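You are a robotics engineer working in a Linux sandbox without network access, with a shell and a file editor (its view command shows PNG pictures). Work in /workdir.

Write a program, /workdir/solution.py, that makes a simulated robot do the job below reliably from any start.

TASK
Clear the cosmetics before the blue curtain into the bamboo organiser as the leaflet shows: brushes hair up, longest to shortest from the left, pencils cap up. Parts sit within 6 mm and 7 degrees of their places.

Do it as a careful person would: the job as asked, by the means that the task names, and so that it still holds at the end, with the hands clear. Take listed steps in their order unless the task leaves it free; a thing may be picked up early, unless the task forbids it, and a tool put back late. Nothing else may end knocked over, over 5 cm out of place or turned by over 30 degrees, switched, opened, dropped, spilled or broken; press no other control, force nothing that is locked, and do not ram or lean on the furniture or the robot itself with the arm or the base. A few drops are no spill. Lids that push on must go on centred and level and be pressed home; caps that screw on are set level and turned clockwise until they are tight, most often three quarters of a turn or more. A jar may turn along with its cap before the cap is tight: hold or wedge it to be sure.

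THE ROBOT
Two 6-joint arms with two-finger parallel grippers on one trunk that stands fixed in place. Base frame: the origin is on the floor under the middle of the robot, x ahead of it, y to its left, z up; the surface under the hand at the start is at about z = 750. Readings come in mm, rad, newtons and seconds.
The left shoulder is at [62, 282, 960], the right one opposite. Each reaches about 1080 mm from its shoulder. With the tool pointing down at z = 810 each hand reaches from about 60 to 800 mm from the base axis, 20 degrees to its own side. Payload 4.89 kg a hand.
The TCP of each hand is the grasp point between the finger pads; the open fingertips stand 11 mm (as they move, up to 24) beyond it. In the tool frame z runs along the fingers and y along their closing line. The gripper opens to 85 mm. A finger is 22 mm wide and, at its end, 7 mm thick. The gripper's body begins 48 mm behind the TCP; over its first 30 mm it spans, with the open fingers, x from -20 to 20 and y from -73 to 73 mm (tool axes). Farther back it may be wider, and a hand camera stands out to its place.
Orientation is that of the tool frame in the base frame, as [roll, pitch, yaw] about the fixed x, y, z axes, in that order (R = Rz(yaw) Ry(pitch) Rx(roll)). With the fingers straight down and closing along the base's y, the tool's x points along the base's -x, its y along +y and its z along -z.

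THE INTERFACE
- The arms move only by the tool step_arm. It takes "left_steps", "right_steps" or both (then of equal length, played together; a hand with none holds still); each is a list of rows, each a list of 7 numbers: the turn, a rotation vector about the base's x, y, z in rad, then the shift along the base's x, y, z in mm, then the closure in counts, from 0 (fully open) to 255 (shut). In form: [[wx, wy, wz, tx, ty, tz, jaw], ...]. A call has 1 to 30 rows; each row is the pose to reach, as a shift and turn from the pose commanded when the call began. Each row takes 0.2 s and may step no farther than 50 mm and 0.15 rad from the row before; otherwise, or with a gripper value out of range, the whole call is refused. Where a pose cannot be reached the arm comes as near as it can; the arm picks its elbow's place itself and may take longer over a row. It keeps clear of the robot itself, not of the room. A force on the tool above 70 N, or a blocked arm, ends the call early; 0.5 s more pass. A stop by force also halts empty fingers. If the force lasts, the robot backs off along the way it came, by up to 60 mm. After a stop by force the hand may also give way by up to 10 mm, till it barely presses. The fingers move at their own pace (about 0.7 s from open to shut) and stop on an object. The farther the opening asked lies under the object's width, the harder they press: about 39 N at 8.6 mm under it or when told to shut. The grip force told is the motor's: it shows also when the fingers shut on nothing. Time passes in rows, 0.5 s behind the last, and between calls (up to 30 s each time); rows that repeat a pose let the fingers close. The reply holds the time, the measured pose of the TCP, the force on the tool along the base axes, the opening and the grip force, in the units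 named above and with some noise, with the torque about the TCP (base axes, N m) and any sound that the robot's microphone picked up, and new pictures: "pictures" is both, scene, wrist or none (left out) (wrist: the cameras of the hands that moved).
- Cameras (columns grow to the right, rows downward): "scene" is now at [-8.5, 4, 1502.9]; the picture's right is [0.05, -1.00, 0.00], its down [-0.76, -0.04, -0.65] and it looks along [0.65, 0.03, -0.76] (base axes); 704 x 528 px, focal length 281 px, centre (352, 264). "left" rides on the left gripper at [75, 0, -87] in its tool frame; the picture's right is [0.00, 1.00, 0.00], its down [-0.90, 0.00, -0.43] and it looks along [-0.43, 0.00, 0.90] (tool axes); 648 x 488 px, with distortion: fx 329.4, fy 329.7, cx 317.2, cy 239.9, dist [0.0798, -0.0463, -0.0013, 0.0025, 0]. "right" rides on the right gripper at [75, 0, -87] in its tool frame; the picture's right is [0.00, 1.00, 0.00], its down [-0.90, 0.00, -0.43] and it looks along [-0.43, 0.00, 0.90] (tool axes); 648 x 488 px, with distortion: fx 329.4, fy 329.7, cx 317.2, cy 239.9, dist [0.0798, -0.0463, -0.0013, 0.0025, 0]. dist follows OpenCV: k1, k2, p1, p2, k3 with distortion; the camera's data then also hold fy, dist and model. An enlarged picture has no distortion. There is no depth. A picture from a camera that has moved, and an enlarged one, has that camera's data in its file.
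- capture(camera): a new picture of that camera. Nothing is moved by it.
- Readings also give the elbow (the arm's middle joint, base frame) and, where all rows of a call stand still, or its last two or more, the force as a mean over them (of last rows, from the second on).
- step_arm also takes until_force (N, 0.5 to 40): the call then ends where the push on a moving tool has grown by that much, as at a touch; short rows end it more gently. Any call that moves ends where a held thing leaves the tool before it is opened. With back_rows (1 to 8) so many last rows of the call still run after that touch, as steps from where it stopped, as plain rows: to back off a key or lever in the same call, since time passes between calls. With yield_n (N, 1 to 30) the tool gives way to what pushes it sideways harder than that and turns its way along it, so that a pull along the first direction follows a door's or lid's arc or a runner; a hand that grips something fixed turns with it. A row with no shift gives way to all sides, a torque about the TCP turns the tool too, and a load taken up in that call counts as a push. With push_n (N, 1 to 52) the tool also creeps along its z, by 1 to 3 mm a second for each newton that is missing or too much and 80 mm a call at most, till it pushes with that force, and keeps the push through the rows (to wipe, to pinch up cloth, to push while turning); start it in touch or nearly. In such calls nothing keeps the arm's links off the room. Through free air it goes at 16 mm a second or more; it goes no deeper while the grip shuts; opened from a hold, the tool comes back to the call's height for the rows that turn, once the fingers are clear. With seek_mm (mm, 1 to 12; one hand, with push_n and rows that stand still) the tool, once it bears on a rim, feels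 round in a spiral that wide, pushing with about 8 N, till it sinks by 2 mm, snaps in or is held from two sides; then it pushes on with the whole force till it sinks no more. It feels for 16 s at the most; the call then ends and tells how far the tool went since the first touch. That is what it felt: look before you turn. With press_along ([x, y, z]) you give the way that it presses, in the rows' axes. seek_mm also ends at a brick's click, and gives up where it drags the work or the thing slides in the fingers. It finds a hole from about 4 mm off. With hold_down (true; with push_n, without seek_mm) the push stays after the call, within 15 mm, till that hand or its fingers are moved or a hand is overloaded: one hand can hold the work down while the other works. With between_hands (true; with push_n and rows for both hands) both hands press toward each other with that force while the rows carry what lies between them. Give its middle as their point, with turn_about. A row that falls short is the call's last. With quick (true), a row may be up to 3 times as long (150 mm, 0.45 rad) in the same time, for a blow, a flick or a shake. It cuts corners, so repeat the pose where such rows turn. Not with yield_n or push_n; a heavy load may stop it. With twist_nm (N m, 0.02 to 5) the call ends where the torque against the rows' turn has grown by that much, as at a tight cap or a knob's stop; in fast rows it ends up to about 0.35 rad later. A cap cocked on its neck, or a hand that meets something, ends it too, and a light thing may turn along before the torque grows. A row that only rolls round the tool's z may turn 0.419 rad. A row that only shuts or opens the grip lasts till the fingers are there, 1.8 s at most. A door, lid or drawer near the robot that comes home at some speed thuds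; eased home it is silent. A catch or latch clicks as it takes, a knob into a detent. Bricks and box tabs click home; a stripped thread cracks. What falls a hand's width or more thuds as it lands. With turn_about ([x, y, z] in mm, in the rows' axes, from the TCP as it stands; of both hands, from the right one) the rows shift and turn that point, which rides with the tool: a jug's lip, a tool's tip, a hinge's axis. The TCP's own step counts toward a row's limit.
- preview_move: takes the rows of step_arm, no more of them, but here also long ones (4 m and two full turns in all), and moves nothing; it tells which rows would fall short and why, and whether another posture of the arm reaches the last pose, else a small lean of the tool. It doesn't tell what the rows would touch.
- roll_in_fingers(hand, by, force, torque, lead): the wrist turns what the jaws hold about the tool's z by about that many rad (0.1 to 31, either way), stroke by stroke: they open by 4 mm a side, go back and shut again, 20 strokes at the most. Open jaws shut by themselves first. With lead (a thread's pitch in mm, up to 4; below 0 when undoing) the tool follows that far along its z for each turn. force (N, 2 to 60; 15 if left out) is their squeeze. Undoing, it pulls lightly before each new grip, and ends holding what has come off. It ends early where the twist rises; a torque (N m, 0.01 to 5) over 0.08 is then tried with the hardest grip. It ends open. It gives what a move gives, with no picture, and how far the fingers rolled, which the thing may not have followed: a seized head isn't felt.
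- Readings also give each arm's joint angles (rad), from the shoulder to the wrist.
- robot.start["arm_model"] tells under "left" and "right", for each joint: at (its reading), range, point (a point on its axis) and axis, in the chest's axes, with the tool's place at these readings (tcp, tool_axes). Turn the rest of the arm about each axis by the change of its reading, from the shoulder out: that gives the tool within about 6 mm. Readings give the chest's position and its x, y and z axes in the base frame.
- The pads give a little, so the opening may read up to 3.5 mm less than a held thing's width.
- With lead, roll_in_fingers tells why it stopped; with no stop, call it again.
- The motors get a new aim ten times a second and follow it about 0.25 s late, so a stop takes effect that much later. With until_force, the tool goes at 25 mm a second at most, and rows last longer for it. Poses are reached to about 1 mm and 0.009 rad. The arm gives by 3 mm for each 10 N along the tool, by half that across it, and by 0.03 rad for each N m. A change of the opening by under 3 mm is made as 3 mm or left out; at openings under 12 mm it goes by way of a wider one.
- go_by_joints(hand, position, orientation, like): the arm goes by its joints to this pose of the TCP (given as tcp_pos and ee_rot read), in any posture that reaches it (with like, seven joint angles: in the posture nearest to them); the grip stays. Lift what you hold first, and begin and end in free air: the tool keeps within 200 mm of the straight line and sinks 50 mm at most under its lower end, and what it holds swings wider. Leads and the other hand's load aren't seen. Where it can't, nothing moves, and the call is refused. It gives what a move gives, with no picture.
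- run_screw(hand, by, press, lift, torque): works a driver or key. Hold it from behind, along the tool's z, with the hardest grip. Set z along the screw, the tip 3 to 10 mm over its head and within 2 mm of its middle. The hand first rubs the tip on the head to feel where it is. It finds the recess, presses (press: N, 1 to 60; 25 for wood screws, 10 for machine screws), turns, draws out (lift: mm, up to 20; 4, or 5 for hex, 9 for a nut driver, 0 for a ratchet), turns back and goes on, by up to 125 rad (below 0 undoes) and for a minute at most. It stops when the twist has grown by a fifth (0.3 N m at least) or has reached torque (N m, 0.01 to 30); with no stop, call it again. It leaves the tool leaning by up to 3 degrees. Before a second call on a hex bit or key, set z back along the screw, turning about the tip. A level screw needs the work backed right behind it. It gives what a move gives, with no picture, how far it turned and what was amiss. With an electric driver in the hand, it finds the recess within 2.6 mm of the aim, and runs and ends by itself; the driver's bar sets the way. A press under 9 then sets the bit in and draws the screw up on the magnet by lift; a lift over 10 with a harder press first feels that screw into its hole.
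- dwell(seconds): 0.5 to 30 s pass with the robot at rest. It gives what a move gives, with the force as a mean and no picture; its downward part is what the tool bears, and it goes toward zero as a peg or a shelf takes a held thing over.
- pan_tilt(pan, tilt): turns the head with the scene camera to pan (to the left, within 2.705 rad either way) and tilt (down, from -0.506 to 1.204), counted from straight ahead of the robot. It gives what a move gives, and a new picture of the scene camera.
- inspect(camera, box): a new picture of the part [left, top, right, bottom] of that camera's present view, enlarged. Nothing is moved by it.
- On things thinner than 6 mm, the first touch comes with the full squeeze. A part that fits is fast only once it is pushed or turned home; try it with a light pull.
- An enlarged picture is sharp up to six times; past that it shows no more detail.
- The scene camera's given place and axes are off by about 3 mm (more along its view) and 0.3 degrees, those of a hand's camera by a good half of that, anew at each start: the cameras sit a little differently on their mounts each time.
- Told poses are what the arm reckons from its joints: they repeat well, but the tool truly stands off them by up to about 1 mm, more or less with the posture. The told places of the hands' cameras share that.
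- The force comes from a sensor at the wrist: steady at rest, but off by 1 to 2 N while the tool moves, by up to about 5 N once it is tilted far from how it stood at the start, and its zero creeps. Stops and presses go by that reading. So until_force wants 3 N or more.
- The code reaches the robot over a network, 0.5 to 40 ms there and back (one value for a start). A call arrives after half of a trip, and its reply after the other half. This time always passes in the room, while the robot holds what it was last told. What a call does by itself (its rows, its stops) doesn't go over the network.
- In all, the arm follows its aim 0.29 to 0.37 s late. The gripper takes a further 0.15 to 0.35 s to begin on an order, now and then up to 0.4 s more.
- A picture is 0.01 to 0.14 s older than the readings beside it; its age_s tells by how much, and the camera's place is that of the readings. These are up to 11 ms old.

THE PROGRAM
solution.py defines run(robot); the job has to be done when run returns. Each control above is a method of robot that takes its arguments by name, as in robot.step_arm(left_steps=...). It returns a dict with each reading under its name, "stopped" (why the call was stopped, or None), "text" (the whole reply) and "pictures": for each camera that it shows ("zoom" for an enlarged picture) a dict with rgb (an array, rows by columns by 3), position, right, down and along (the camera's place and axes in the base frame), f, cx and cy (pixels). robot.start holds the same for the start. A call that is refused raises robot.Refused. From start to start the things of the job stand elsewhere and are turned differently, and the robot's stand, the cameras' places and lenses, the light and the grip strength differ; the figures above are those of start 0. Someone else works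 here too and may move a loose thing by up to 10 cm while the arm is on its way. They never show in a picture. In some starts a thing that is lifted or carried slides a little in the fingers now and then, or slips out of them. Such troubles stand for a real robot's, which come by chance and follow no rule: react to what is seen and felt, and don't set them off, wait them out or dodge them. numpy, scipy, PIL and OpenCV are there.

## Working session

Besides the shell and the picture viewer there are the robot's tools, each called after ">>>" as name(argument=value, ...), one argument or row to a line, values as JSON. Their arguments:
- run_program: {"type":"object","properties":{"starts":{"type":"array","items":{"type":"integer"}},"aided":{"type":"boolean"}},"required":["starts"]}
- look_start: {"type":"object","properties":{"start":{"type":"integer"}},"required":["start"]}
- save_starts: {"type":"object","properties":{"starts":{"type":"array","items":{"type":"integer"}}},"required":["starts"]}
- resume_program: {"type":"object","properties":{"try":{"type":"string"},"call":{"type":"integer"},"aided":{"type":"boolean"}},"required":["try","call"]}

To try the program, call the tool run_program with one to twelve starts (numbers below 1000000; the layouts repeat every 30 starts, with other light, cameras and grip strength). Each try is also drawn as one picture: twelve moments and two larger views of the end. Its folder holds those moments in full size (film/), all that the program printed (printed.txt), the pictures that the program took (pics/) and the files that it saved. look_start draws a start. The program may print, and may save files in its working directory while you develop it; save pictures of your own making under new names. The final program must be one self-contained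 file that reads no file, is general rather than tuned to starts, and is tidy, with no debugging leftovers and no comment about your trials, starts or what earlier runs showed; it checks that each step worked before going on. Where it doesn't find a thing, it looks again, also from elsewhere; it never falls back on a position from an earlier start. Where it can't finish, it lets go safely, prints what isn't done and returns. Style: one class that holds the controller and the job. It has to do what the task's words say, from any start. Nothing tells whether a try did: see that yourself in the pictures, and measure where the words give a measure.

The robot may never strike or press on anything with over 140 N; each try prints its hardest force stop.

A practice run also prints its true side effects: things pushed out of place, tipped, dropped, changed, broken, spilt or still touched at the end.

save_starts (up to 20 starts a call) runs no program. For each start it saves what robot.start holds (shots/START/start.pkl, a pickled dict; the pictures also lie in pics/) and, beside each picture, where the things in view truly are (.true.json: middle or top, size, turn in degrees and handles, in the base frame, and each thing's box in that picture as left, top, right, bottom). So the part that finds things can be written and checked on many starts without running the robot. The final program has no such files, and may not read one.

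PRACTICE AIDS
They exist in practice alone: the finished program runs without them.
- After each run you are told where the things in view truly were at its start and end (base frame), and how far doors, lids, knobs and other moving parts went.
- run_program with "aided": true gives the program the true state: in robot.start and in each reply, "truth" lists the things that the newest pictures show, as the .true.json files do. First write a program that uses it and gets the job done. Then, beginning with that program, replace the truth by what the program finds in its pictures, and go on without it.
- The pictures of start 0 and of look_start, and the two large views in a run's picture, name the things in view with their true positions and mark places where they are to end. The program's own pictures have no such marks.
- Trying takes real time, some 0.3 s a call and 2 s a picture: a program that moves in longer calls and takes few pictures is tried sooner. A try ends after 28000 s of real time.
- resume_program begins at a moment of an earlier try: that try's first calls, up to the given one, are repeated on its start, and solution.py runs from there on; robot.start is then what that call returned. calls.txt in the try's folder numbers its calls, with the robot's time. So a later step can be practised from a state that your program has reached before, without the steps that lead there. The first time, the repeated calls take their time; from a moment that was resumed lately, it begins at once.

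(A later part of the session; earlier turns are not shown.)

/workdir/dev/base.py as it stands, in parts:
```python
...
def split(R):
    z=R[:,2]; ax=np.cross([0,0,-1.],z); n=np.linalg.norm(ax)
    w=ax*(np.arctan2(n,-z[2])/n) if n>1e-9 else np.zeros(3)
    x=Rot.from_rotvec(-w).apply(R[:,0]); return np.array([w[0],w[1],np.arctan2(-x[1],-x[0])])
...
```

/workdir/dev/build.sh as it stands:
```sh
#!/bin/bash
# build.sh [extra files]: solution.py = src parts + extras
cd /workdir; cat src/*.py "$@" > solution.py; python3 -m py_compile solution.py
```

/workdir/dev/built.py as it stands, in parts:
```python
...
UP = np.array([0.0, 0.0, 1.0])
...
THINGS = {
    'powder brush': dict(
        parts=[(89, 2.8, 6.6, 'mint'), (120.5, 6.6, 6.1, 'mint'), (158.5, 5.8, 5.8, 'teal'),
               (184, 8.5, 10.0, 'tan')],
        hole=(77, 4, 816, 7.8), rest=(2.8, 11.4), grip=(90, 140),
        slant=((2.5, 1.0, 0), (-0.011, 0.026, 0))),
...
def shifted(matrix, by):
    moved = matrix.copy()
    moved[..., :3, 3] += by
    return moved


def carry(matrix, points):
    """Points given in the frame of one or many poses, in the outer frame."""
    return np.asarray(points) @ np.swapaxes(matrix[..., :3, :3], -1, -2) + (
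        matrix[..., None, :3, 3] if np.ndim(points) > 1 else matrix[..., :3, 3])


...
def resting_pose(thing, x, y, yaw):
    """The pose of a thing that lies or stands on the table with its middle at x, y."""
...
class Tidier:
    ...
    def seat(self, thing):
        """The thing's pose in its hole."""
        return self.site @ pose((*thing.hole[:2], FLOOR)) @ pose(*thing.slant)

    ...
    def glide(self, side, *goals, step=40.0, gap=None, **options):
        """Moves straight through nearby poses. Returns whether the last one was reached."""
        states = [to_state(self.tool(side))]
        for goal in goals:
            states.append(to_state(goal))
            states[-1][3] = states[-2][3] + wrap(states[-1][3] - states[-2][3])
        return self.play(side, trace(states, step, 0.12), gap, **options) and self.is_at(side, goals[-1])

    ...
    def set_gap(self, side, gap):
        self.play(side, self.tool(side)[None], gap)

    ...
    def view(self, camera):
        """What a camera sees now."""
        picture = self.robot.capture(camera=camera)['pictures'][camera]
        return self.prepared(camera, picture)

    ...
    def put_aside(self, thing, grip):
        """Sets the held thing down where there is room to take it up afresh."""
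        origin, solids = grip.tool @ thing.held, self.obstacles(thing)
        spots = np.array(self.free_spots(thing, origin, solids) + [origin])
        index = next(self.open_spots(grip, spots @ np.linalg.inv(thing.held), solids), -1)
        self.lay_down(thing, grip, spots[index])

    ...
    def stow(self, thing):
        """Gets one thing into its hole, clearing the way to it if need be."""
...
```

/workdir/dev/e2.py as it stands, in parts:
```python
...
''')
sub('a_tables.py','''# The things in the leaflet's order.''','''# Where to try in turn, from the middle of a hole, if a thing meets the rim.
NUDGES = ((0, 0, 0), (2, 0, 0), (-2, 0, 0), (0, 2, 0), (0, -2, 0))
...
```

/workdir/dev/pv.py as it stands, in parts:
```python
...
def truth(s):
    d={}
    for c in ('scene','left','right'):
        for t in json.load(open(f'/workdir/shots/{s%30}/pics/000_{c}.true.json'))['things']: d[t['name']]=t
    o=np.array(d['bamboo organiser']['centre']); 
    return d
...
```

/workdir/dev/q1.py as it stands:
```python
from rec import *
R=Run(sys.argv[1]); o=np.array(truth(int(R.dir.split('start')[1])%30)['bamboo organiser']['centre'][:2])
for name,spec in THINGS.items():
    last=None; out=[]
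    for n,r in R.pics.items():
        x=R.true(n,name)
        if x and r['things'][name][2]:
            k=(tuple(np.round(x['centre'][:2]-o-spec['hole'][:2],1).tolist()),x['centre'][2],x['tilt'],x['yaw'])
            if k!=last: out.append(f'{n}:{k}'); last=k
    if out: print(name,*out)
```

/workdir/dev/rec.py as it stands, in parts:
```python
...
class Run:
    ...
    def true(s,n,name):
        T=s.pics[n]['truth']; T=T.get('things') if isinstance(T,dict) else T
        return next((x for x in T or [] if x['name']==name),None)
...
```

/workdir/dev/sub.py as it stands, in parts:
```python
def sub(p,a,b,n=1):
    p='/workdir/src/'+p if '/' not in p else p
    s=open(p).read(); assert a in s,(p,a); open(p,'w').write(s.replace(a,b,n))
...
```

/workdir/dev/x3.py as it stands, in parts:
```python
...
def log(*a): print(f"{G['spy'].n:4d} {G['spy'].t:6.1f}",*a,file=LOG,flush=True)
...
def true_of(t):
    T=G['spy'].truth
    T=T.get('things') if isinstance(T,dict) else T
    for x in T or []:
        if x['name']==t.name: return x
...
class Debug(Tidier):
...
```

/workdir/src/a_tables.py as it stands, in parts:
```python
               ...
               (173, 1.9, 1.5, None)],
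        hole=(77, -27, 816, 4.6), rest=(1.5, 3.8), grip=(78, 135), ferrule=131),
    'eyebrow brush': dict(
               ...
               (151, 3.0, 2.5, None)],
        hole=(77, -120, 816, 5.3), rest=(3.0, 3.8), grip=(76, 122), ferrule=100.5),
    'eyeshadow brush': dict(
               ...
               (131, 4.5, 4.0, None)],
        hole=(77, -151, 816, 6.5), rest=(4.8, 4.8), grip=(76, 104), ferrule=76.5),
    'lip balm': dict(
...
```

```bash
cd /workdir/dev; export OMP_NUM_THREADS=1 OPENBLAS_NUM_THREADS=1; cat > q3.py <<'E'
from rec import *
import collections
D=collections.defaultdict(list)
for d in sorted(sum([glob.glob(f'/workdir/runs/{p}_*') for p in sys.argv[1:]],[])):
    R=Run(d); o=np.array(truth(int(R.dir.split('start')[1])%30)['bamboo organiser']['centre'][:2])
    for name,spec in THINGS.items():
        last=None
        for n,r in R.pics.items():
            x=R.true(n,name)
            if x and r['things'][name][2]: last=(np.hypot(*(x['centre'][:2]-o-spec['hole'][:2])),x['tilt'],x['centre'][2],x['yaw'])
        if last: D[name].append(last)
for n,v in D.items():
    v=np.array(v); print(f'{n:20s} n={len(v)} off',np.round(np.sort(v[:,0])[[len(v)//2,-3,-2,-1]],1),'tilt',np.sort(v[:,1])[[len(v)//2,-3,-2,-1]],'z',v[:,2].min(),v[:,2].max(), np.sort(v[:,3]) if THINGS[n].get('turns') else '')
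E
python3 q3.py 019 020
```

```text
powder brush         n=24 off [5.4 6.7 6.7 7.6] tilt [3. 4. 5. 7.] z 847.0 847.0 
eyeliner brush       n=24 off [  4.5   5.1   5.1 106.4] tilt [  4.   5.   6. 120.] z 794.0 842.0 
eyebrow brush        n=24 off [1.  1.4 1.4 2. ] tilt [0. 0. 0. 0.] z 841.0 841.0 
blush brush          n=24 off [1.  1.4 2.  2.2] tilt [0. 0. 0. 0.] z 837.0 837.0 
lip brush            n=24 off [ 3.2  3.6  4.1 94. ] tilt [  3.   4.   5. 177.] z 831.0 831.0 
eyeshadow brush      n=10 off [2.2 2.2 2.2 3. ] tilt [4. 4. 4. 5.] z 820.0 821.0 
lip balm             n=24 off [1.  1.4 2.  3. ] tilt [0. 0. 0. 0.] z 792.0 792.0 [-180. -180. -180. -180. -180. -180. -180. -180. -179. -179. -179. -179. -178. -178. -177.  176.  179.  180.  180.  180.  180.  180.  180.  180.]
eyeliner pen         n=24 off [1.  2.2 2.2 2.2] tilt [0. 0. 0. 0.] z 806.0 806.0 
eyebrow pencil       n=24 off [1.  2.2 2.2 2.2] tilt [0. 0. 0. 0.] z 795.0 795.0 
lip liner            n=24 off [1.  1.4 1.4 2.2] tilt [0. 0. 0. 0.] z 798.0 798.0 
toner bottle         n=23 off [1.4 2.2 2.2 2.2] tilt [0. 0. 0. 0.] z 833.0 833.0 
lotion pump bottle   n=23 off [1.4 2.2 2.2 3. ] tilt [0. 0. 0. 0.] z 828.0 828.0 [-93. -91. -91. -91. -91. -90. -90. -89. -89. -89. -88. -88. -88. -88. -88. -88. -88. -87. -87. -87. -86. -86. -86.]
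face cream jar       n=23 off [1.  2.2 2.2 3.2] tilt [0. 0. 0. 0.] z 776.0 776.0 
cleansing balm jar   n=23 off [1.  1.4 1.4 1.4] tilt [0. 0. 0. 0.] z 773.0 773.0 
face powder jar      n=23 off [1.1 1.8 2.1 2.1] tilt [0. 0. 0. 0.] z 775.0 775.0 
foundation bottle    n=21 off [1.1 1.5 1.5 2.1] tilt [0. 0. 0. 0.] z 783.0 783.0 [-91. -91. -91. -90. -90. -90. -90. -90. -90. -90. -90. -90. -90. -90. -90. -90. -90. -90. -90. -90.  90.]
```

```bash
cd /workdir; cat > /tmp/e3.py <<'E'
import sys; sys.path.append('/workdir/dev')
from sub import *
sub('a_tables.py',"grip=(78, 135), ferrule=131),","grip=(78, 135), ferrule=131,\n        slant=((0.6, 0, 0), (0, 0.02, 0))),")
sub('a_tables.py',"grip=(76, 122), ferrule=100.5),","grip=(76, 122), ferrule=100.5,\n        slant=((0.5, 0, 0), (0, 0.02, 0))),")
sub('a_tables.py',"grip=(76, 104), ferrule=76.5),","grip=(76, 104), ferrule=76.5,\n        slant=((0.2, 0, 0), (0, 0.017, 0))),")
E
python3 /tmp/e3.py; dev/build.sh dev/x3.py; rm -rf /tmp/src_022; cp -r src /tmp/src_022
```

```text
(no output)
```

>>> run_program(
  starts=[81,99,121,122,125,133,136,139,142,145,147,148],
  aided=true,
)

```text
start 81: the program ran to its end; ended at 963 s after 514 calls; force stops 0; side effects: none; picture: runs/022_start81/film.png
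truly, at the start (base frame, mm): bamboo organiser middle [662.0, 365.0, 783.0], turned -90.0 degrees; face cream jar middle [807.0, -84.0, 770.0], turned -70.0 degrees; cleansing balm jar middle [640.0, -394.0, 767.0], turned 31.0 degrees; face powder jar middle [783.0, -216.0, 769.0], turned -94.0 degrees; foundation bottle middle [792.0, -18.0, 777.0], turned -84.0 degrees; toner bottle middle [825.0, -433.0, 827.0], turned -54.0 degrees; lotion pump bottle middle [831.0, -339.0, 822.0], turned -90.0 degrees; lip balm middle [699.0, 35.0, 757.0], turned -174.0 degrees; eyeliner pen middle [623.0, -146.0, 754.0], turned -20.0 degrees; eyebrow pencil middle [768.0, 162.0, 755.0], turned 65.0 degrees; lip liner middle [602.0, -11.0, 754.0], turned -178.0 degrees; powder brush middle [702.0, -105.0, 757.0], turned 113.0 degrees; eyeliner brush middle [704.0, 83.0, 753.0], turned -37.0 degrees; eyebrow brush middle [749.0, 19.0, 756.0], turned -85.0 degrees; blush brush middle [781.0, -279.0, 757.0], turned 160.0 degrees; lip brush middle [689.0, -277.0, 753.0], turned 147.0 degrees
truly, at the end (base frame, mm): bamboo organiser middle [662.0, 365.0, 783.0], turned -90.0 degrees; face cream jar middle [611.0, 486.0, 776.0], turned -30.0 degrees; cleansing balm jar middle [611.0, 393.0, 773.0], turned 98.0 degrees; face powder jar middle [611.0, 308.0, 775.0], turned -44.0 degrees; foundation bottle middle [612.0, 232.0, 783.0], turned -90.0 degrees; toner bottle middle [713.0, 498.0, 833.0], turned -4.0 degrees; lotion pump bottle middle [715.0, 430.0, 828.0], turned -92.0 degrees; lip balm middle [688.0, 358.0, 792.0], turned 180.0 degrees; eyeliner pen middle [688.0, 308.0, 806.0], turned 180.0 degrees; powder brush middle [744.0, 371.0, 847.0], turned 180.0 degrees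; eyeliner brush middle [743.0, 337.0, 842.0], turned -180.0 degrees; eyebrow brush middle [739.0, 305.0, 841.0], turned -169.0 degrees; blush brush middle [741.0, 275.0, 837.0], turned -140.0 degrees; lip brush middle [741.0, 243.0, 831.0], turned 162.0 degrees; eyeshadow brush middle [740.0, 213.0, 821.0], turned -170.0 degrees; toner cap middle [713.0, 498.0, 909.0], turned -4.0 degrees
All is in the organiser.
t 963 calls 514

start 99: the program ran to its end; ended at 849 s after 453 calls; force stops 0; side effects: none; picture: runs/022_start99/film.png
truly, at the start (base frame, mm): bamboo organiser middle [662.0, 465.0, 783.0], turned -90.0 degrees; face cream jar middle [773.0, -5.0, 770.0], turned -87.0 degrees; cleansing balm jar middle [669.0, -288.0, 767.0], turned 83.0 degrees; face powder jar middle [776.0, -116.0, 769.0], turned -100.0 degrees; foundation bottle middle [809.0, 77.0, 777.0], turned -75.0 degrees; toner bottle middle [838.0, -359.0, 827.0], turned -92.0 degrees; lotion pump bottle middle [831.0, -239.0, 822.0], turned -90.0 degrees; lip balm middle [626.0, 157.0, 757.0], turned -150.0 degrees; eyeliner pen middle [631.0, -82.0, 754.0], turned -32.0 degrees; eyebrow pencil middle [767.0, 264.0, 755.0], turned 62.0 degrees; lip liner middle [635.0, 95.0, 754.0], turned 178.0 degrees; powder brush middle [697.0, -16.0, 757.0], turned 110.0 degrees; eyeliner brush middle [704.0, 183.0, 753.0], turned -37.0 degrees; eyebrow brush middle [749.0, 119.0, 756.0], turned -85.0 degrees; blush brush middle [781.0, -179.0, 757.0], turned 160.0 degrees; lip brush middle [703.0, -172.0, 753.0], turned 157.0 degrees
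truly, at the end (base frame, mm): bamboo organiser middle [662.0, 465.0, 783.0], turned -90.0 degrees; face cream jar middle [610.0, 587.0, 776.0], turned -77.0 degrees; cleansing balm jar middle [613.0, 495.0, 773.0], turned 115.0 degrees; face powder jar middle [612.0, 409.0, 775.0], turned -140.0 degrees; foundation bottle middle [612.0, 333.0, 783.0], turned -90.0 degrees; toner bottle middle [838.0, -359.0, 827.0], turned -92.0 degrees; lotion pump bottle middle [712.0, 529.0, 828.0], turned -91.0 degrees; lip balm middle [689.0, 461.0, 792.0], turned 180.0 degrees; eyeliner pen middle [688.0, 412.0, 806.0], turned 180.0 degrees; powder brush middle [744.0, 471.0, 847.0], turned -180.0 degrees; eyeliner brush middle [742.0, 438.0, 842.0], turned -170.0 degrees; eyebrow brush middle [739.0, 408.0, 841.0], turned 180.0 degrees; blush brush middle [741.0, 376.0, 837.0], turned -150.0 degrees; lip brush middle [738.0, 342.0, 831.0], turned -149.0 degrees; eyeshadow brush middle [737.0, 313.0, 820.0], turned -171.0 degrees; lotion pump middle [714.0, 529.0, 913.0], slid to -0.0 (shut 0.0, open 9.0)
truly, parts that move: lotion pump slides from 0 (shut) to 9 (open) mm: -0 at the start, -0 to -0 on the way, -0 at the end
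Not done: toner bottle
t 849 calls 453 noplan toner bottle; noplan toner bottle; noplan toner bottle; noplan toner bottle

start 121: the program ran to its end; ended at 1062 s after 557 calls; force stops 0; side effects: none; picture: runs/022_start121/film.png
truly, at the start (base frame, mm): bamboo organiser middle [662.0, 315.0, 783.0], turned -90.0 degrees; face cream jar middle [799.0, -134.0, 770.0], turned -60.0 degrees; cleansing balm jar middle [574.0, -22.0, 767.0], turned -168.0 degrees; face powder jar middle [776.0, -266.0, 769.0], turned -100.0 degrees; foundation bottle middle [792.0, -68.0, 777.0], turned -84.0 degrees; toner bottle middle [839.0, -497.0, 827.0], turned 159.0 degrees; lotion pump bottle middle [693.0, -409.0, 822.0], turned -4.0 degrees; lip balm middle [822.0, 112.0, 757.0], turned -147.0 degrees; eyeliner pen middle [677.0, -213.0, 754.0], turned -47.0 degrees; eyebrow pencil middle [732.0, 112.0, 755.0], turned 58.0 degrees; lip liner middle [671.0, -60.0, 754.0], turned -173.0 degrees; powder brush middle [718.0, -151.0, 757.0], turned 120.0 degrees; eyeliner brush middle [704.0, 33.0, 753.0], turned -37.0 degrees; eyebrow brush middle [749.0, -31.0, 756.0], turned -85.0 degrees; blush brush middle [781.0, -329.0, 757.0], turned 160.0 degrees; lip brush middle [644.0, -305.0, 753.0], turned 160.0 degrees
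truly, at the end (base frame, mm): bamboo organiser middle [662.0, 315.0, 783.0], turned -90.0 degrees; face cream jar middle [611.0, 437.0, 776.0], turned 0.0 degrees; cleansing balm jar middle [612.0, 345.0, 773.0], turned -136.0 degrees; face powder jar middle [613.0, 259.0, 775.0], turned -50.0 degrees; foundation bottle middle [611.0, 182.0, 783.0], turned -91.0 degrees; toner bottle middle [714.0, 450.0, 833.0], turned -131.0 degrees; lotion pump bottle middle [714.0, 379.0, 828.0], turned -90.0 degrees; lip balm middle [688.0, 311.0, 792.0], turned 180.0 degrees; eyeliner pen middle [689.0, 260.0, 806.0], turned 180.0 degrees; powder brush middle [745.0, 321.0, 847.0], turned -180.0 degrees; eyeliner brush middle [742.0, 288.0, 842.0], turned -170.0 degrees; eyebrow brush middle [740.0, 257.0, 841.0], turned 180.0 degrees; blush brush middle [739.0, 226.0, 837.0], turned -150.0 degrees; lip brush middle [738.0, 192.0, 831.0], turned -149.0 degrees; eyeshadow brush middle [741.0, 165.0, 821.0], turned -170.0 degrees; toner cap middle [714.0, 450.0, 909.0], turned -131.0 degrees
All is in the organiser.
t 1062 calls 557 grasp lotion pump bottle failed@439; grasp lotion pump bottle failed@444

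start 122: the program ran to its end; ended at 1214 s after 615 calls; force stops 0; side effects: none; picture: runs/022_start122/film.png
truly, at the start (base frame, mm): bamboo organiser middle [712.0, 265.0, 783.0], turned -90.0 degrees; face cream jar middle [635.0, 5.0, 770.0], turned 2.0 degrees; cleansing balm jar middle [848.0, -244.0, 767.0], turned -90.0 degrees; face powder jar middle [826.0, -316.0, 769.0], turned -100.0 degrees; foundation bottle middle [886.0, -140.0, 777.0], turned 129.0 degrees; toner bottle middle [728.0, -468.0, 827.0], turned -78.0 degrees; lotion pump bottle middle [881.0, -470.0, 822.0], turned 84.0 degrees; lip balm middle [749.0, -65.0, 757.0], turned -174.0 degrees; eyeliner pen middle [655.0, -226.0, 754.0], turned -56.0 degrees; eyebrow pencil middle [802.0, 63.0, 755.0], turned 64.0 degrees; lip liner middle [721.0, -110.0, 754.0], turned -173.0 degrees; powder brush middle [747.0, -200.0, 757.0], turned 122.0 degrees; eyeliner brush middle [754.0, -17.0, 753.0], turned -37.0 degrees; eyebrow brush middle [799.0, -81.0, 756.0], turned -85.0 degrees; blush brush middle [831.0, -379.0, 757.0], turned 160.0 degrees; lip brush middle [706.0, -362.0, 753.0], turned 141.0 degrees
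truly, at the end (base frame, mm): bamboo organiser middle [712.0, 265.0, 783.0], turned -90.0 degrees; face cream jar middle [662.0, 387.0, 776.0], turned 22.0 degrees; cleansing balm jar middle [662.0, 295.0, 773.0], turned -49.0 degrees; face powder jar middle [662.0, 208.0, 775.0], turned -60.0 degrees; foundation bottle middle [662.0, 133.0, 783.0], turned 91.0 degrees; toner bottle middle [766.0, 399.0, 833.0], turned -27.0 degrees; lotion pump bottle middle [765.0, 330.0, 828.0], turned -91.0 degrees; lip balm middle [739.0, 261.0, 792.0], turned 180.0 degrees; eyeliner pen middle [739.0, 210.0, 806.0], turned 180.0 degrees; powder brush middle [795.0, 272.0, 847.0], turned 180.0 degrees; eyeliner brush middle [793.0, 238.0, 842.0], turned 179.0 degrees; eyebrow brush middle [789.0, 207.0, 841.0], turned 180.0 degrees; blush brush middle [789.0, 176.0, 837.0], turned -150.0 degrees; lip brush middle [790.0, 146.0, 831.0], turned -150.0 degrees; eyeshadow brush middle [786.0, 113.0, 820.0], turned -180.0 degrees; face cream jar lid middle [662.0, 387.0, 799.0], turned 22.0 degrees
truly, parts that move: lotion pump slides from 0 (shut) to 9 (open) mm: -0 at the start, -0 to -0 on the way, -0 at the end
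All is in the organiser.
t 1214 calls 615

start 125: the program ran to its end; ended at 1062 s after 571 calls; force stops 0; side effects: none; picture: runs/022_start125/film.png
truly, at the start (base frame, mm): bamboo organiser middle [662.0, 315.0, 783.0], turned -90.0 degrees; face cream jar middle [795.0, -120.0, 770.0], turned -70.0 degrees; cleansing balm jar middle [798.0, -194.0, 767.0], turned -90.0 degrees; face powder jar middle [706.0, -444.0, 769.0], turned 108.0 degrees; foundation bottle middle [792.0, -68.0, 777.0], turned -84.0 degrees; toner bottle middle [845.0, -487.0, 827.0], turned -83.0 degrees; lotion pump bottle middle [831.0, -389.0, 822.0], turned -90.0 degrees; lip balm middle [699.0, -15.0, 757.0], turned -174.0 degrees; eyeliner pen middle [607.0, -199.0, 754.0], turned -19.0 degrees; eyebrow pencil middle [732.0, 112.0, 755.0], turned 58.0 degrees; lip liner middle [671.0, -55.0, 754.0], turned 178.0 degrees; powder brush middle [686.0, -171.0, 757.0], turned 114.0 degrees; eyeliner brush middle [704.0, 33.0, 753.0], turned -37.0 degrees; eyebrow brush middle [749.0, -31.0, 756.0], turned -85.0 degrees; blush brush middle [781.0, -329.0, 757.0], turned 160.0 degrees; lip brush middle [686.0, -338.0, 753.0], turned 173.0 degrees
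truly, at the end (base frame, mm): bamboo organiser middle [662.0, 315.0, 783.0], turned -90.0 degrees; face cream jar middle [612.0, 437.0, 776.0], turned 0.0 degrees; cleansing balm jar middle [612.0, 344.0, 773.0], turned -27.0 degrees; face powder jar middle [613.0, 258.0, 775.0], turned 68.0 degrees; foundation bottle middle [612.0, 182.0, 783.0], turned -91.0 degrees; toner bottle middle [713.0, 447.0, 833.0], turned -34.0 degrees; lotion pump bottle middle [715.0, 379.0, 828.0], turned -90.0 degrees; lip balm middle [689.0, 310.0, 792.0], turned 179.0 degrees; eyeliner pen middle [689.0, 259.0, 806.0], turned 180.0 degrees; powder brush middle [745.0, 321.0, 847.0], turned -180.0 degrees; eyeliner brush middle [742.0, 287.0, 842.0], turned -170.0 degrees; eyebrow brush middle [740.0, 256.0, 841.0], turned -171.0 degrees; blush brush middle [739.0, 226.0, 837.0], turned -140.0 degrees; lip brush middle [742.0, 194.0, 831.0], turned -150.0 degrees; eyeshadow brush middle [738.0, 162.0, 821.0], turned -171.0 degrees; toner cap middle [713.0, 447.0, 909.0], turned -34.0 degrees
truly, parts that move: lotion pump slides from 0 (shut) to 9 (open) mm: -0 at the start, -0 to -0 on the way, -0 at the end
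All is in the organiser.
t 1062 calls 571 insert eyebrow pencil failed@338; lose eyebrow pencil@339; insert eyebrow pencil failed@358; lose eyebrow pencil@359

start 133: the program ran to its end; ended at 977 s after 526 calls; force stops 0; side effects: none; picture: runs/022_start133/film.png
truly, at the start (base frame, mm): bamboo organiser middle [512.0, 315.0, 783.0], turned -90.0 degrees; face cream jar middle [645.0, -120.0, 770.0], turned -70.0 degrees; cleansing balm jar middle [648.0, -194.0, 767.0], turned -90.0 degrees; face powder jar middle [626.0, -266.0, 769.0], turned -100.0 degrees; foundation bottle middle [642.0, -68.0, 777.0], turned -84.0 degrees; toner bottle middle [617.0, -440.0, 827.0], turned 177.0 degrees; lotion pump bottle middle [475.0, -425.0, 822.0], turned 59.0 degrees; lip balm middle [459.0, 21.0, 757.0], turned 174.0 degrees; eyeliner pen middle [463.0, -140.0, 754.0], turned -73.0 degrees; eyebrow pencil middle [605.0, 115.0, 755.0], turned 70.0 degrees; lip liner middle [453.0, -64.0, 754.0], turned -180.0 degrees; powder brush middle [568.0, -151.0, 757.0], turned 120.0 degrees; eyeliner brush middle [554.0, 33.0, 753.0], turned -37.0 degrees; eyebrow brush middle [599.0, -31.0, 756.0], turned -85.0 degrees; blush brush middle [631.0, -329.0, 757.0], turned 160.0 degrees; lip brush middle [496.0, -332.0, 753.0], turned 158.0 degrees
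truly, at the end (base frame, mm): bamboo organiser middle [512.0, 315.0, 783.0], turned -90.0 degrees; face cream jar middle [462.0, 437.0, 776.0], turned 0.0 degrees; cleansing balm jar middle [461.0, 346.0, 773.0], turned -90.0 degrees; face powder jar middle [462.0, 259.0, 775.0], turned -140.0 degrees; foundation bottle middle [462.0, 183.0, 783.0], turned -90.0 degrees; toner bottle middle [563.0, 449.0, 833.0], turned -104.0 degrees; lotion pump bottle middle [564.0, 381.0, 828.0], turned -92.0 degrees; lip balm middle [537.0, 312.0, 792.0], turned -179.0 degrees; eyeliner pen middle [538.0, 261.0, 806.0], turned -169.0 degrees; eyebrow pencil middle [538.0, 201.0, 795.0], turned 25.0 degrees; lip liner middle [538.0, 177.0, 798.0], turned -135.0 degrees; powder brush middle [594.0, 320.0, 847.0], turned 180.0 degrees; eyeliner brush middle [593.0, 290.0, 842.0], turned -171.0 degrees; eyebrow brush middle [588.0, 257.0, 841.0], turned 180.0 degrees; blush brush middle [588.0, 226.0, 837.0], turned -149.0 degrees; lip brush middle [590.0, 192.0, 831.0], turned -151.0 degrees
truly, parts that move: lotion pump slides from 0 (shut) to 9 (open) mm: -0 at the start, -0 to -0 on the way, -0 at the end
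All is in the organiser.
t 977 calls 526 insert eyebrow pencil failed@322; lose eyebrow pencil@323; insert lip liner failed@364; lose lip liner@365; noroute@523

start 136: the program ran to its end; ended at 895 s after 473 calls; force stops 0; side effects: none; picture: runs/022_start136/film.png
truly, at the start (base frame, mm): bamboo organiser middle [658.0, 417.0, 783.0], turned -90.0 degrees; face cream jar middle [796.0, -20.0, 770.0], turned -70.0 degrees; cleansing balm jar middle [798.0, -94.0, 767.0], turned -90.0 degrees; face powder jar middle [776.0, -166.0, 769.0], turned -100.0 degrees; foundation bottle middle [792.0, 32.0, 777.0], turned -84.0 degrees; toner bottle middle [784.0, -361.0, 827.0], turned -178.0 degrees; lotion pump bottle middle [705.0, -341.0, 822.0], turned -59.0 degrees; lip balm middle [614.0, 125.0, 757.0], turned 170.0 degrees; eyeliner pen middle [628.0, -149.0, 754.0], turned -17.0 degrees; eyebrow pencil middle [740.0, 210.0, 755.0], turned 68.0 degrees; lip liner middle [671.0, 40.0, 754.0], turned -173.0 degrees; powder brush middle [695.0, -63.0, 757.0], turned 114.0 degrees; eyeliner brush middle [704.0, 133.0, 753.0], turned -37.0 degrees; eyebrow brush middle [749.0, 69.0, 756.0], turned -85.0 degrees; blush brush middle [781.0, -229.0, 757.0], turned 160.0 degrees; lip brush middle [665.0, -245.0, 753.0], turned 160.0 degrees
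truly, at the end (base frame, mm): bamboo organiser middle [658.0, 417.0, 783.0], turned -90.0 degrees; face cream jar middle [607.0, 539.0, 776.0], turned -10.0 degrees; cleansing balm jar middle [609.0, 448.0, 773.0], turned -89.0 degrees; face powder jar middle [608.0, 360.0, 775.0], turned -59.0 degrees; foundation bottle middle [609.0, 284.0, 783.0], turned -90.0 degrees; toner bottle middle [710.0, 553.0, 833.0], turned -97.0 degrees; lotion pump bottle middle [710.0, 482.0, 828.0], turned -88.0 degrees; lip balm middle [683.0, 413.0, 792.0], turned -180.0 degrees; eyeliner pen middle [685.0, 363.0, 806.0], turned -179.0 degrees; powder brush middle [740.0, 424.0, 847.0], turned -180.0 degrees; eyeliner brush middle [738.0, 388.0, 842.0], turned -180.0 degrees; eyebrow brush middle [736.0, 360.0, 841.0], turned -160.0 degrees; blush brush middle [735.0, 329.0, 837.0], turned -150.0 degrees; lip brush middle [738.0, 296.0, 831.0], turned -149.0 degrees; eyeshadow brush middle [738.0, 267.0, 821.0], turned -169.0 degrees; toner cap middle [710.0, 553.0, 909.0], turned -97.0 degrees
All is in the organiser.
t 895 calls 473

start 139: the program ran to its end; ended at 955 s after 511 calls; force stops 0; side effects: none; picture: runs/022_start139/film.png
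truly, at the start (base frame, mm): bamboo organiser middle [712.0, 365.0, 783.0], turned -90.0 degrees; face cream jar middle [846.0, -70.0, 770.0], turned -70.0 degrees; cleansing balm jar middle [848.0, -144.0, 767.0], turned -90.0 degrees; face powder jar middle [826.0, -216.0, 769.0], turned -100.0 degrees; foundation bottle middle [842.0, -18.0, 777.0], turned -84.0 degrees; toner bottle middle [793.0, -389.0, 827.0], turned 107.0 degrees; lotion pump bottle middle [697.0, -365.0, 822.0], turned -16.0 degrees; lip balm middle [659.0, 145.0, 757.0], turned -178.0 degrees; eyeliner pen middle [664.0, -161.0, 754.0], turned -55.0 degrees; eyebrow pencil middle [782.0, 162.0, 755.0], turned 58.0 degrees; lip liner middle [721.0, -10.0, 754.0], turned -173.0 degrees; powder brush middle [732.0, -114.0, 757.0], turned 109.0 degrees; eyeliner brush middle [754.0, 83.0, 753.0], turned -37.0 degrees; eyebrow brush middle [799.0, 19.0, 756.0], turned -85.0 degrees; blush brush middle [840.0, -286.0, 757.0], turned 158.0 degrees; lip brush middle [727.0, -270.0, 753.0], turned 145.0 degrees
truly, at the end (base frame, mm): bamboo organiser middle [712.0, 365.0, 783.0], turned -90.0 degrees; face cream jar middle [663.0, 487.0, 776.0], turned -10.0 degrees; cleansing balm jar middle [663.0, 396.0, 773.0], turned 3.0 degrees; face powder jar middle [662.0, 308.0, 775.0], turned -50.0 degrees; foundation bottle middle [662.0, 233.0, 783.0], turned -90.0 degrees; toner bottle middle [765.0, 498.0, 833.0], turned -177.0 degrees; lotion pump bottle middle [763.0, 429.0, 828.0], turned -87.0 degrees; lip balm middle [739.0, 360.0, 792.0], turned 179.0 degrees; eyeliner pen middle [739.0, 311.0, 806.0], turned -179.0 degrees; powder brush middle [795.0, 371.0, 847.0], turned -180.0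 degrees; eyeliner brush middle [793.0, 339.0, 842.0], turned -170.0 degrees; eyebrow brush middle [790.0, 307.0, 841.0], turned 180.0 degrees; blush brush middle [790.0, 277.0, 837.0], turned -150.0 degrees; lip brush middle [787.0, 242.0, 831.0], turned -150.0 degrees; eyeshadow brush middle [787.0, 213.0, 820.0], turned -171.0 degrees; face cream jar lid middle [663.0, 487.0, 799.0], turned -10.0 degrees
All is in the organiser.
t 955 calls 511

start 142: the program ran to its end; ended at 928 s after 514 calls; force stops 0; side effects: none; picture: runs/022_start142/film.png
truly, at the start (base frame, mm): bamboo organiser middle [562.0, 315.0, 783.0], turned -90.0 degrees; face cream jar middle [480.0, 81.0, 770.0], turned 171.0 degrees; cleansing balm jar middle [698.0, -194.0, 767.0], turned -90.0 degrees; face powder jar middle [676.0, -266.0, 769.0], turned -100.0 degrees; foundation bottle middle [728.0, -98.0, 777.0], turned -88.0 degrees; toner bottle middle [639.0, -414.0, 827.0], turned -99.0 degrees; lotion pump bottle middle [514.0, -437.0, 822.0], turned 33.0 degrees; lip balm middle [599.0, -15.0, 757.0], turned -174.0 degrees; eyeliner pen middle [519.0, -184.0, 754.0], turned -36.0 degrees; eyebrow pencil middle [663.0, 106.0, 755.0], turned 77.0 degrees; lip liner middle [571.0, -60.0, 754.0], turned -173.0 degrees; powder brush middle [597.0, -164.0, 757.0], turned 111.0 degrees; eyeliner brush middle [604.0, 33.0, 753.0], turned -37.0 degrees; eyebrow brush middle [649.0, -31.0, 756.0], turned -85.0 degrees; blush brush middle [681.0, -329.0, 757.0], turned 160.0 degrees; lip brush middle [550.0, -342.0, 753.0], turned 169.0 degrees
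truly, at the end (base frame, mm): bamboo organiser middle [562.0, 315.0, 783.0], turned -90.0 degrees; face cream jar middle [511.0, 437.0, 776.0], turned -179.0 degrees; cleansing balm jar middle [512.0, 346.0, 773.0], turned -82.0 degrees; face powder jar middle [512.0, 259.0, 775.0], turned -60.0 degrees; foundation bottle middle [511.0, 182.0, 783.0], turned -90.0 degrees; toner bottle middle [614.0, 450.0, 833.0], turned 1.0 degrees; lotion pump bottle middle [612.0, 380.0, 828.0], turned -86.0 degrees; lip balm middle [587.0, 310.0, 792.0], turned -180.0 degrees; eyeliner pen middle [587.0, 261.0, 806.0], turned -180.0 degrees; powder brush middle [644.0, 321.0, 847.0], turned -180.0 degrees; eyeliner brush middle [643.0, 288.0, 842.0], turned -180.0 degrees; eyebrow brush middle [638.0, 257.0, 841.0], turned -170.0 degrees; blush brush middle [638.0, 226.0, 837.0], turned -150.0 degrees; lip brush middle [638.0, 192.0, 831.0], turned -150.0 degrees; eyeshadow brush middle [637.0, 163.0, 820.0], turned -170.0 degrees; toner cap middle [614.0, 450.0, 909.0], turned 1.0 degrees
All is in the organiser.
t 928 calls 514

start 145: the program ran to its end; ended at 970 s after 507 calls; force stops 0; side effects: none; picture: runs/022_start145/film.png
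truly, at the start (base frame, mm): bamboo organiser middle [512.0, 415.0, 783.0], turned -90.0 degrees; face cream jar middle [646.0, -20.0, 770.0], turned -70.0 degrees; cleansing balm jar middle [648.0, -94.0, 767.0], turned -90.0 degrees; face powder jar middle [626.0, -166.0, 769.0], turned -100.0 degrees; foundation bottle middle [642.0, 32.0, 777.0], turned -84.0 degrees; toner bottle middle [588.0, -311.0, 827.0], turned 6.0 degrees; lotion pump bottle middle [490.0, -316.0, 822.0], turned -37.0 degrees; lip balm middle [549.0, 85.0, 757.0], turned -174.0 degrees; eyeliner pen middle [466.0, -131.0, 754.0], turned -36.0 degrees; eyebrow pencil middle [631.0, 219.0, 755.0], turned 72.0 degrees; lip liner middle [521.0, 40.0, 754.0], turned -173.0 degrees; powder brush middle [533.0, -75.0, 757.0], turned 112.0 degrees; eyeliner brush middle [554.0, 133.0, 753.0], turned -37.0 degrees; eyebrow brush middle [599.0, 69.0, 756.0], turned -85.0 degrees; blush brush middle [614.0, -223.0, 757.0], turned 165.0 degrees; lip brush middle [545.0, -217.0, 753.0], turned 154.0 degrees
truly, at the end (base frame, mm): bamboo organiser middle [512.0, 415.0, 783.0], turned -90.0 degrees; face cream jar middle [462.0, 537.0, 776.0], turned -11.0 degrees; cleansing balm jar middle [463.0, 445.0, 773.0], turned -159.0 degrees; face powder jar middle [462.0, 358.0, 775.0], turned -60.0 degrees; foundation bottle middle [462.0, 282.0, 783.0], turned -90.0 degrees; toner bottle middle [565.0, 550.0, 833.0], turned 146.0 degrees; lotion pump bottle middle [565.0, 480.0, 828.0], turned -87.0 degrees; lip balm middle [538.0, 410.0, 792.0], turned 180.0 degrees; eyeliner pen middle [539.0, 361.0, 806.0], turned -150.0 degrees; eyebrow pencil middle [539.0, 300.0, 795.0], turned -161.0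 degrees; lip liner middle [539.0, 277.0, 798.0], turned -149.0 degrees; powder brush middle [594.0, 421.0, 847.0], turned -171.0 degrees; eyeliner brush middle [593.0, 388.0, 842.0], turned -170.0 degrees; eyebrow brush middle [590.0, 358.0, 841.0], turned -169.0 degrees; blush brush middle [589.0, 326.0, 837.0], turned -150.0 degrees; lip brush middle [592.0, 294.0, 831.0], turned -150.0 degrees
All is in the organiser.
t 970 calls 507 noroute@10; noroute@504; noroute@504

start 147: the program ran to its end; ended at 918 s after 487 calls; force stops 0; side effects: none; picture: runs/022_start147/film.png
truly, at the start (base frame, mm): bamboo organiser middle [512.0, 415.0, 783.0], turned -90.0 degrees; face cream jar middle [645.0, -20.0, 770.0], turned -70.0 degrees; cleansing balm jar middle [648.0, -94.0, 767.0], turned -90.0 degrees; face powder jar middle [626.0, -166.0, 769.0], turned -100.0 degrees; foundation bottle middle [699.0, -17.0, 777.0], turned -93.0 degrees; toner bottle middle [682.0, -315.0, 827.0], turned 116.0 degrees; lotion pump bottle middle [451.0, -315.0, 822.0], turned -174.0 degrees; lip balm middle [475.0, 95.0, 757.0], turned -167.0 degrees; eyeliner pen middle [455.0, -125.0, 754.0], turned -24.0 degrees; eyebrow pencil middle [582.0, 212.0, 755.0], turned 58.0 degrees; lip liner middle [510.0, 41.0, 754.0], turned 180.0 degrees; powder brush middle [549.0, -68.0, 757.0], turned 101.0 degrees; eyeliner brush middle [554.0, 133.0, 753.0], turned -37.0 degrees; eyebrow brush middle [599.0, 69.0, 756.0], turned -85.0 degrees; blush brush middle [619.0, -204.0, 757.0], turned 180.0 degrees; lip brush middle [568.0, -271.0, 753.0], turned 144.0 degrees
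truly, at the end (base frame, mm): bamboo organiser middle [512.0, 415.0, 783.0], turned -90.0 degrees; face cream jar middle [462.0, 538.0, 776.0], turned -100.0 degrees; cleansing balm jar middle [463.0, 445.0, 773.0], turned -89.0 degrees; face powder jar middle [462.0, 358.0, 775.0], turned -60.0 degrees; foundation bottle middle [461.0, 282.0, 783.0], turned -90.0 degrees; toner bottle middle [562.0, 550.0, 833.0], turned -175.0 degrees; lotion pump bottle middle [563.0, 479.0, 828.0], turned -91.0 degrees; lip balm middle [537.0, 411.0, 792.0], turned 90.0 degrees; eyeliner pen middle [538.0, 359.0, 806.0], turned -151.0 degrees; eyebrow pencil middle [537.0, 300.0, 795.0], turned -160.0 degrees; lip liner middle [537.0, 277.0, 798.0], turned -89.0 degrees; powder brush middle [594.0, 421.0, 847.0], turned -170.0 degrees; eyeliner brush middle [593.0, 391.0, 842.0], turned -171.0 degrees; eyebrow brush middle [589.0, 357.0, 841.0], turned -169.0 degrees; blush brush middle [588.0, 326.0, 837.0], turned -140.0 degrees; lip brush middle [588.0, 292.0, 831.0], turned -150.0 degrees
All is in the organiser.
t 918 calls 487 noroute@10; noroute@484; noroute@484

start 148: the program ran to its end; ended at 1113 s after 573 calls; force stops 0; side effects: none; picture: runs/022_start148/film.png
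truly, at the start (base frame, mm): bamboo organiser middle [712.0, 315.0, 783.0], turned -90.0 degrees; face cream jar middle [633.0, 86.0, 770.0], turned 11.0 degrees; cleansing balm jar middle [859.0, -176.0, 767.0], turned -83.0 degrees; face powder jar middle [777.0, -443.0, 769.0], turned -75.0 degrees; foundation bottle middle [884.0, -86.0, 777.0], turned -60.0 degrees; toner bottle middle [885.0, -478.0, 827.0], turned -108.0 degrees; lotion pump bottle middle [881.0, -389.0, 822.0], turned -90.0 degrees; lip balm middle [749.0, -15.0, 757.0], turned -174.0 degrees; eyeliner pen middle [666.0, -126.0, 754.0], turned -17.0 degrees; eyebrow pencil middle [816.0, 116.0, 755.0], turned 72.0 degrees; lip liner middle [721.0, -60.0, 754.0], turned -173.0 degrees; powder brush middle [753.0, -162.0, 757.0], turned 110.0 degrees; eyeliner brush middle [754.0, 33.0, 753.0], turned -37.0 degrees; eyebrow brush middle [799.0, -31.0, 756.0], turned -85.0 degrees; blush brush middle [833.0, -329.0, 757.0], turned 161.0 degrees; lip brush middle [763.0, -332.0, 753.0], turned 158.0 degrees
truly, at the end (base frame, mm): bamboo organiser middle [712.0, 315.0, 783.0], turned -90.0 degrees; face cream jar middle [661.0, 437.0, 776.0], turned 21.0 degrees; cleansing balm jar middle [662.0, 345.0, 773.0], turned -38.0 degrees; face powder jar middle [662.0, 258.0, 775.0], turned -115.0 degrees; foundation bottle middle [661.0, 182.0, 783.0], turned -90.0 degrees; toner bottle middle [763.0, 449.0, 833.0], turned -57.0 degrees; lotion pump bottle middle [764.0, 379.0, 828.0], turned -89.0 degrees; lip balm middle [737.0, 310.0, 792.0], turned 180.0 degrees; eyeliner pen middle [737.0, 260.0, 806.0], turned -179.0 degrees; powder brush middle [794.0, 321.0, 847.0], turned 180.0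 degrees; eyeliner brush middle [793.0, 288.0, 842.0], turned -171.0 degrees; eyebrow brush middle [789.0, 257.0, 841.0], turned -170.0 degrees; blush brush middle [788.0, 225.0, 837.0], turned -140.0 degrees; lip brush middle [788.0, 191.0, 831.0], turned -139.0 degrees; eyeshadow brush middle [787.0, 163.0, 820.0], turned -170.0 degrees; face cream jar lid middle [661.0, 437.0, 799.0], turned 21.0 degrees
All is in the organiser.
t 1113 calls 573 lose eyeliner brush@55
```

View /workdir/start0/pics/000_left.png

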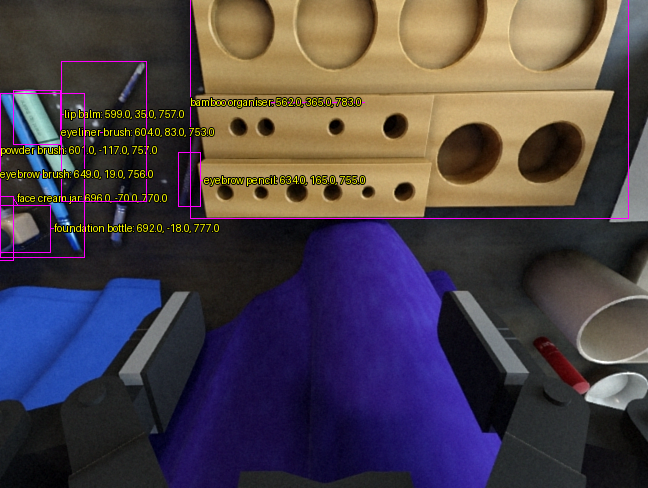

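```bash
cd /workdir; export OMP_NUM_THREADS=1 OPENBLAS_NUM_THREADS=1; for d in runs/022_*; do echo $d $(grep -h "RELEASE powder" $d/log.txt | tail -1 | cut -c36-) $(python3 dev/q1.py $d 2>/dev/null | grep "powder brush" | cut -c13-); done; cd dev; python3 q3.py 022 | head -6
```

```text
runs/022_start121 foot [-0.2 0.1 -0. ] lean [-0. -0.2] 105:((5.0, 2.0), 847.0, 3, 180.0) 197:((5.0, 2.0), 847.0, 3, -180.0) 297:((5.0, 2.0), 847.0, 4, -180.0) 332:((6.0, 2.0), 847.0, 4, -180.0)
runs/022_start122 foot [-1. -0.3 3.1] lean [ 0. -0.2] 99:((6.0, 3.0), 847.0, 5, 180.0)
runs/022_start125 foot [-0.7 -1. 4.7] lean [-0.1 0.4] 92:((5.0, 2.0), 847.0, 3, -180.0) 147:((6.0, 2.0), 847.0, 3, -180.0) 255:((6.0, 2.0), 847.0, 4, -180.0)
runs/022_start133 foot [-0.6 -0.1 -0.5] lean [-0. -0.] 79:((5.0, 1.0), 847.0, 2, 180.0) 205:((5.0, 1.0), 847.0, 3, 180.0)
runs/022_start136 foot [-1. -1. 4.3] lean [-0.1 0.4] 88:((6.0, 3.0), 847.0, 4, -180.0)
runs/022_start139 foot [-0.9 -0.6 -0.8] lean [0.1 0. ] 98:((6.0, 2.0), 847.0, 4, 180.0) 151:((6.0, 2.0), 847.0, 4, -180.0)
runs/022_start142 foot [-0.5 -0.5 -0.9] lean [0.3 0. ] 81:((5.0, 2.0), 847.0, 2, 180.0) 187:((5.0, 2.0), 847.0, 2, -180.0) 239:((5.0, 2.0), 847.0, 3, -180.0)
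runs/022_start145 foot [-0.4 -0.5 0. ] lean [-0.1 0.2] 76:((5.0, 2.0), 847.0, 3, -171.0)
runs/022_start147 foot [-0.1 0.1 0.1] lean [-0. -0.2] 86:((5.0, 2.0), 847.0, 2, -170.0) 210:((5.0, 2.0), 847.0, 3, -170.0)
runs/022_start148 foot [-0.4 -0.6 -1.7] lean [0. 0.3] 119:((5.0, 2.0), 847.0, 2, 180.0)
runs/022_start81 foot [-0.7 0.4 0.8] lean [ 0.2 -0. ] 97:((5.0, 2.0), 847.0, 2, 180.0) 151:((5.0, 2.0), 847.0, 3, 180.0)
runs/022_start99 foot [-0.3 -0.9 -1. ] lean [-0. 0.4] 84:((5.0, 2.0), 847.0, 3, 180.0) 241:((5.0, 2.0), 847.0, 3, -180.0)
powder brush         n=12 off [5.4 6.3 6.7 6.7] tilt [3. 4. 4. 5.] z 847.0 847.0 
eyeliner brush       n=12 off [4.  4.5 4.5 5. ] tilt [2. 3. 3. 5.] z 842.0 842.0 
eyebrow brush        n=12 off [1.  1.4 2.  2.2] tilt [0. 0. 0. 0.] z 841.0 841.0 
blush brush          n=12 off [1.  1.4 2.  2.2] tilt [0. 0. 0. 0.] z 837.0 837.0 
lip brush            n=12 off [3.2 3.6 4.1 4.1] tilt [4. 4. 4. 5.] z 831.0 831.0 
eyeshadow brush      n=5 off [2.2 2.2 2.8 3.2] tilt [2. 2. 3. 4.] z 820.0 821.0 
```

```bash
cd /workdir; cat > dev/x5.py <<'E'
def _slant(a,f,th):
    a=np.radians(a); return ((f*np.cos(a),f*np.sin(a),0),(-th*np.sin(a),th*np.cos(a),0))
VAR=[(67.5,2.85,.018),(22.5,2.9,.018),(90,2.6,.018),(67.5,3.4,.012)]
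_lg2=Debug.let_go
def _lg3(s,side,t,gap):
    G['last']=(s.tool(side),t.held); _lg2(s,side,t,gap)
Debug.let_go=_lg3
def _work(s):
    t=s.things[0]
    for k in range(8):
        v=VAR[k%len(VAR)]; t.slant=_slant(*v)
        s.stow(t)
        if not t.stowed: return
        tool,held=G['last']; s.robot.dwell(seconds=20); s.view('left'); x=true_of(t)
        o=[y for y in (G['spy'].truth['things'] if isinstance(G['spy'].truth,dict) else G['spy'].truth) if 'organiser' in y['name']][0]['centre']
        d=np.linalg.inv(s.seat(t))@tool@held
        log('RESULT',k%len(VAR),*(np.array(x['centre'][:2])-o[:2]-t.hole[:2]),x['tilt'],*np.round(d[:3,3],1),o)
        if k==7: break
        s.glide('left',tool,step=8); s.set_gap('left',0); t.held,t.pose,t.stowed=held,None,False
        s.glide('left',shifted(tool,80*UP),step=8)
        spot=resting_pose(t,*carry(s.home,(-20,-330,0))[:2],0)
        grip=SimpleNamespace(side='left',gap=25.,tool=G['grip'].tool)
        s.put_aside(t,grip); t.measured=False
_g=Debug.grasp
def _grasp(s,t,grip):
    G['grip']=grip; return _g(s,t,grip)
Debug.grasp=_grasp
Debug.work=_work
E
dev/build.sh dev/x3.py dev/x5.py
```

```text
(no output)
```

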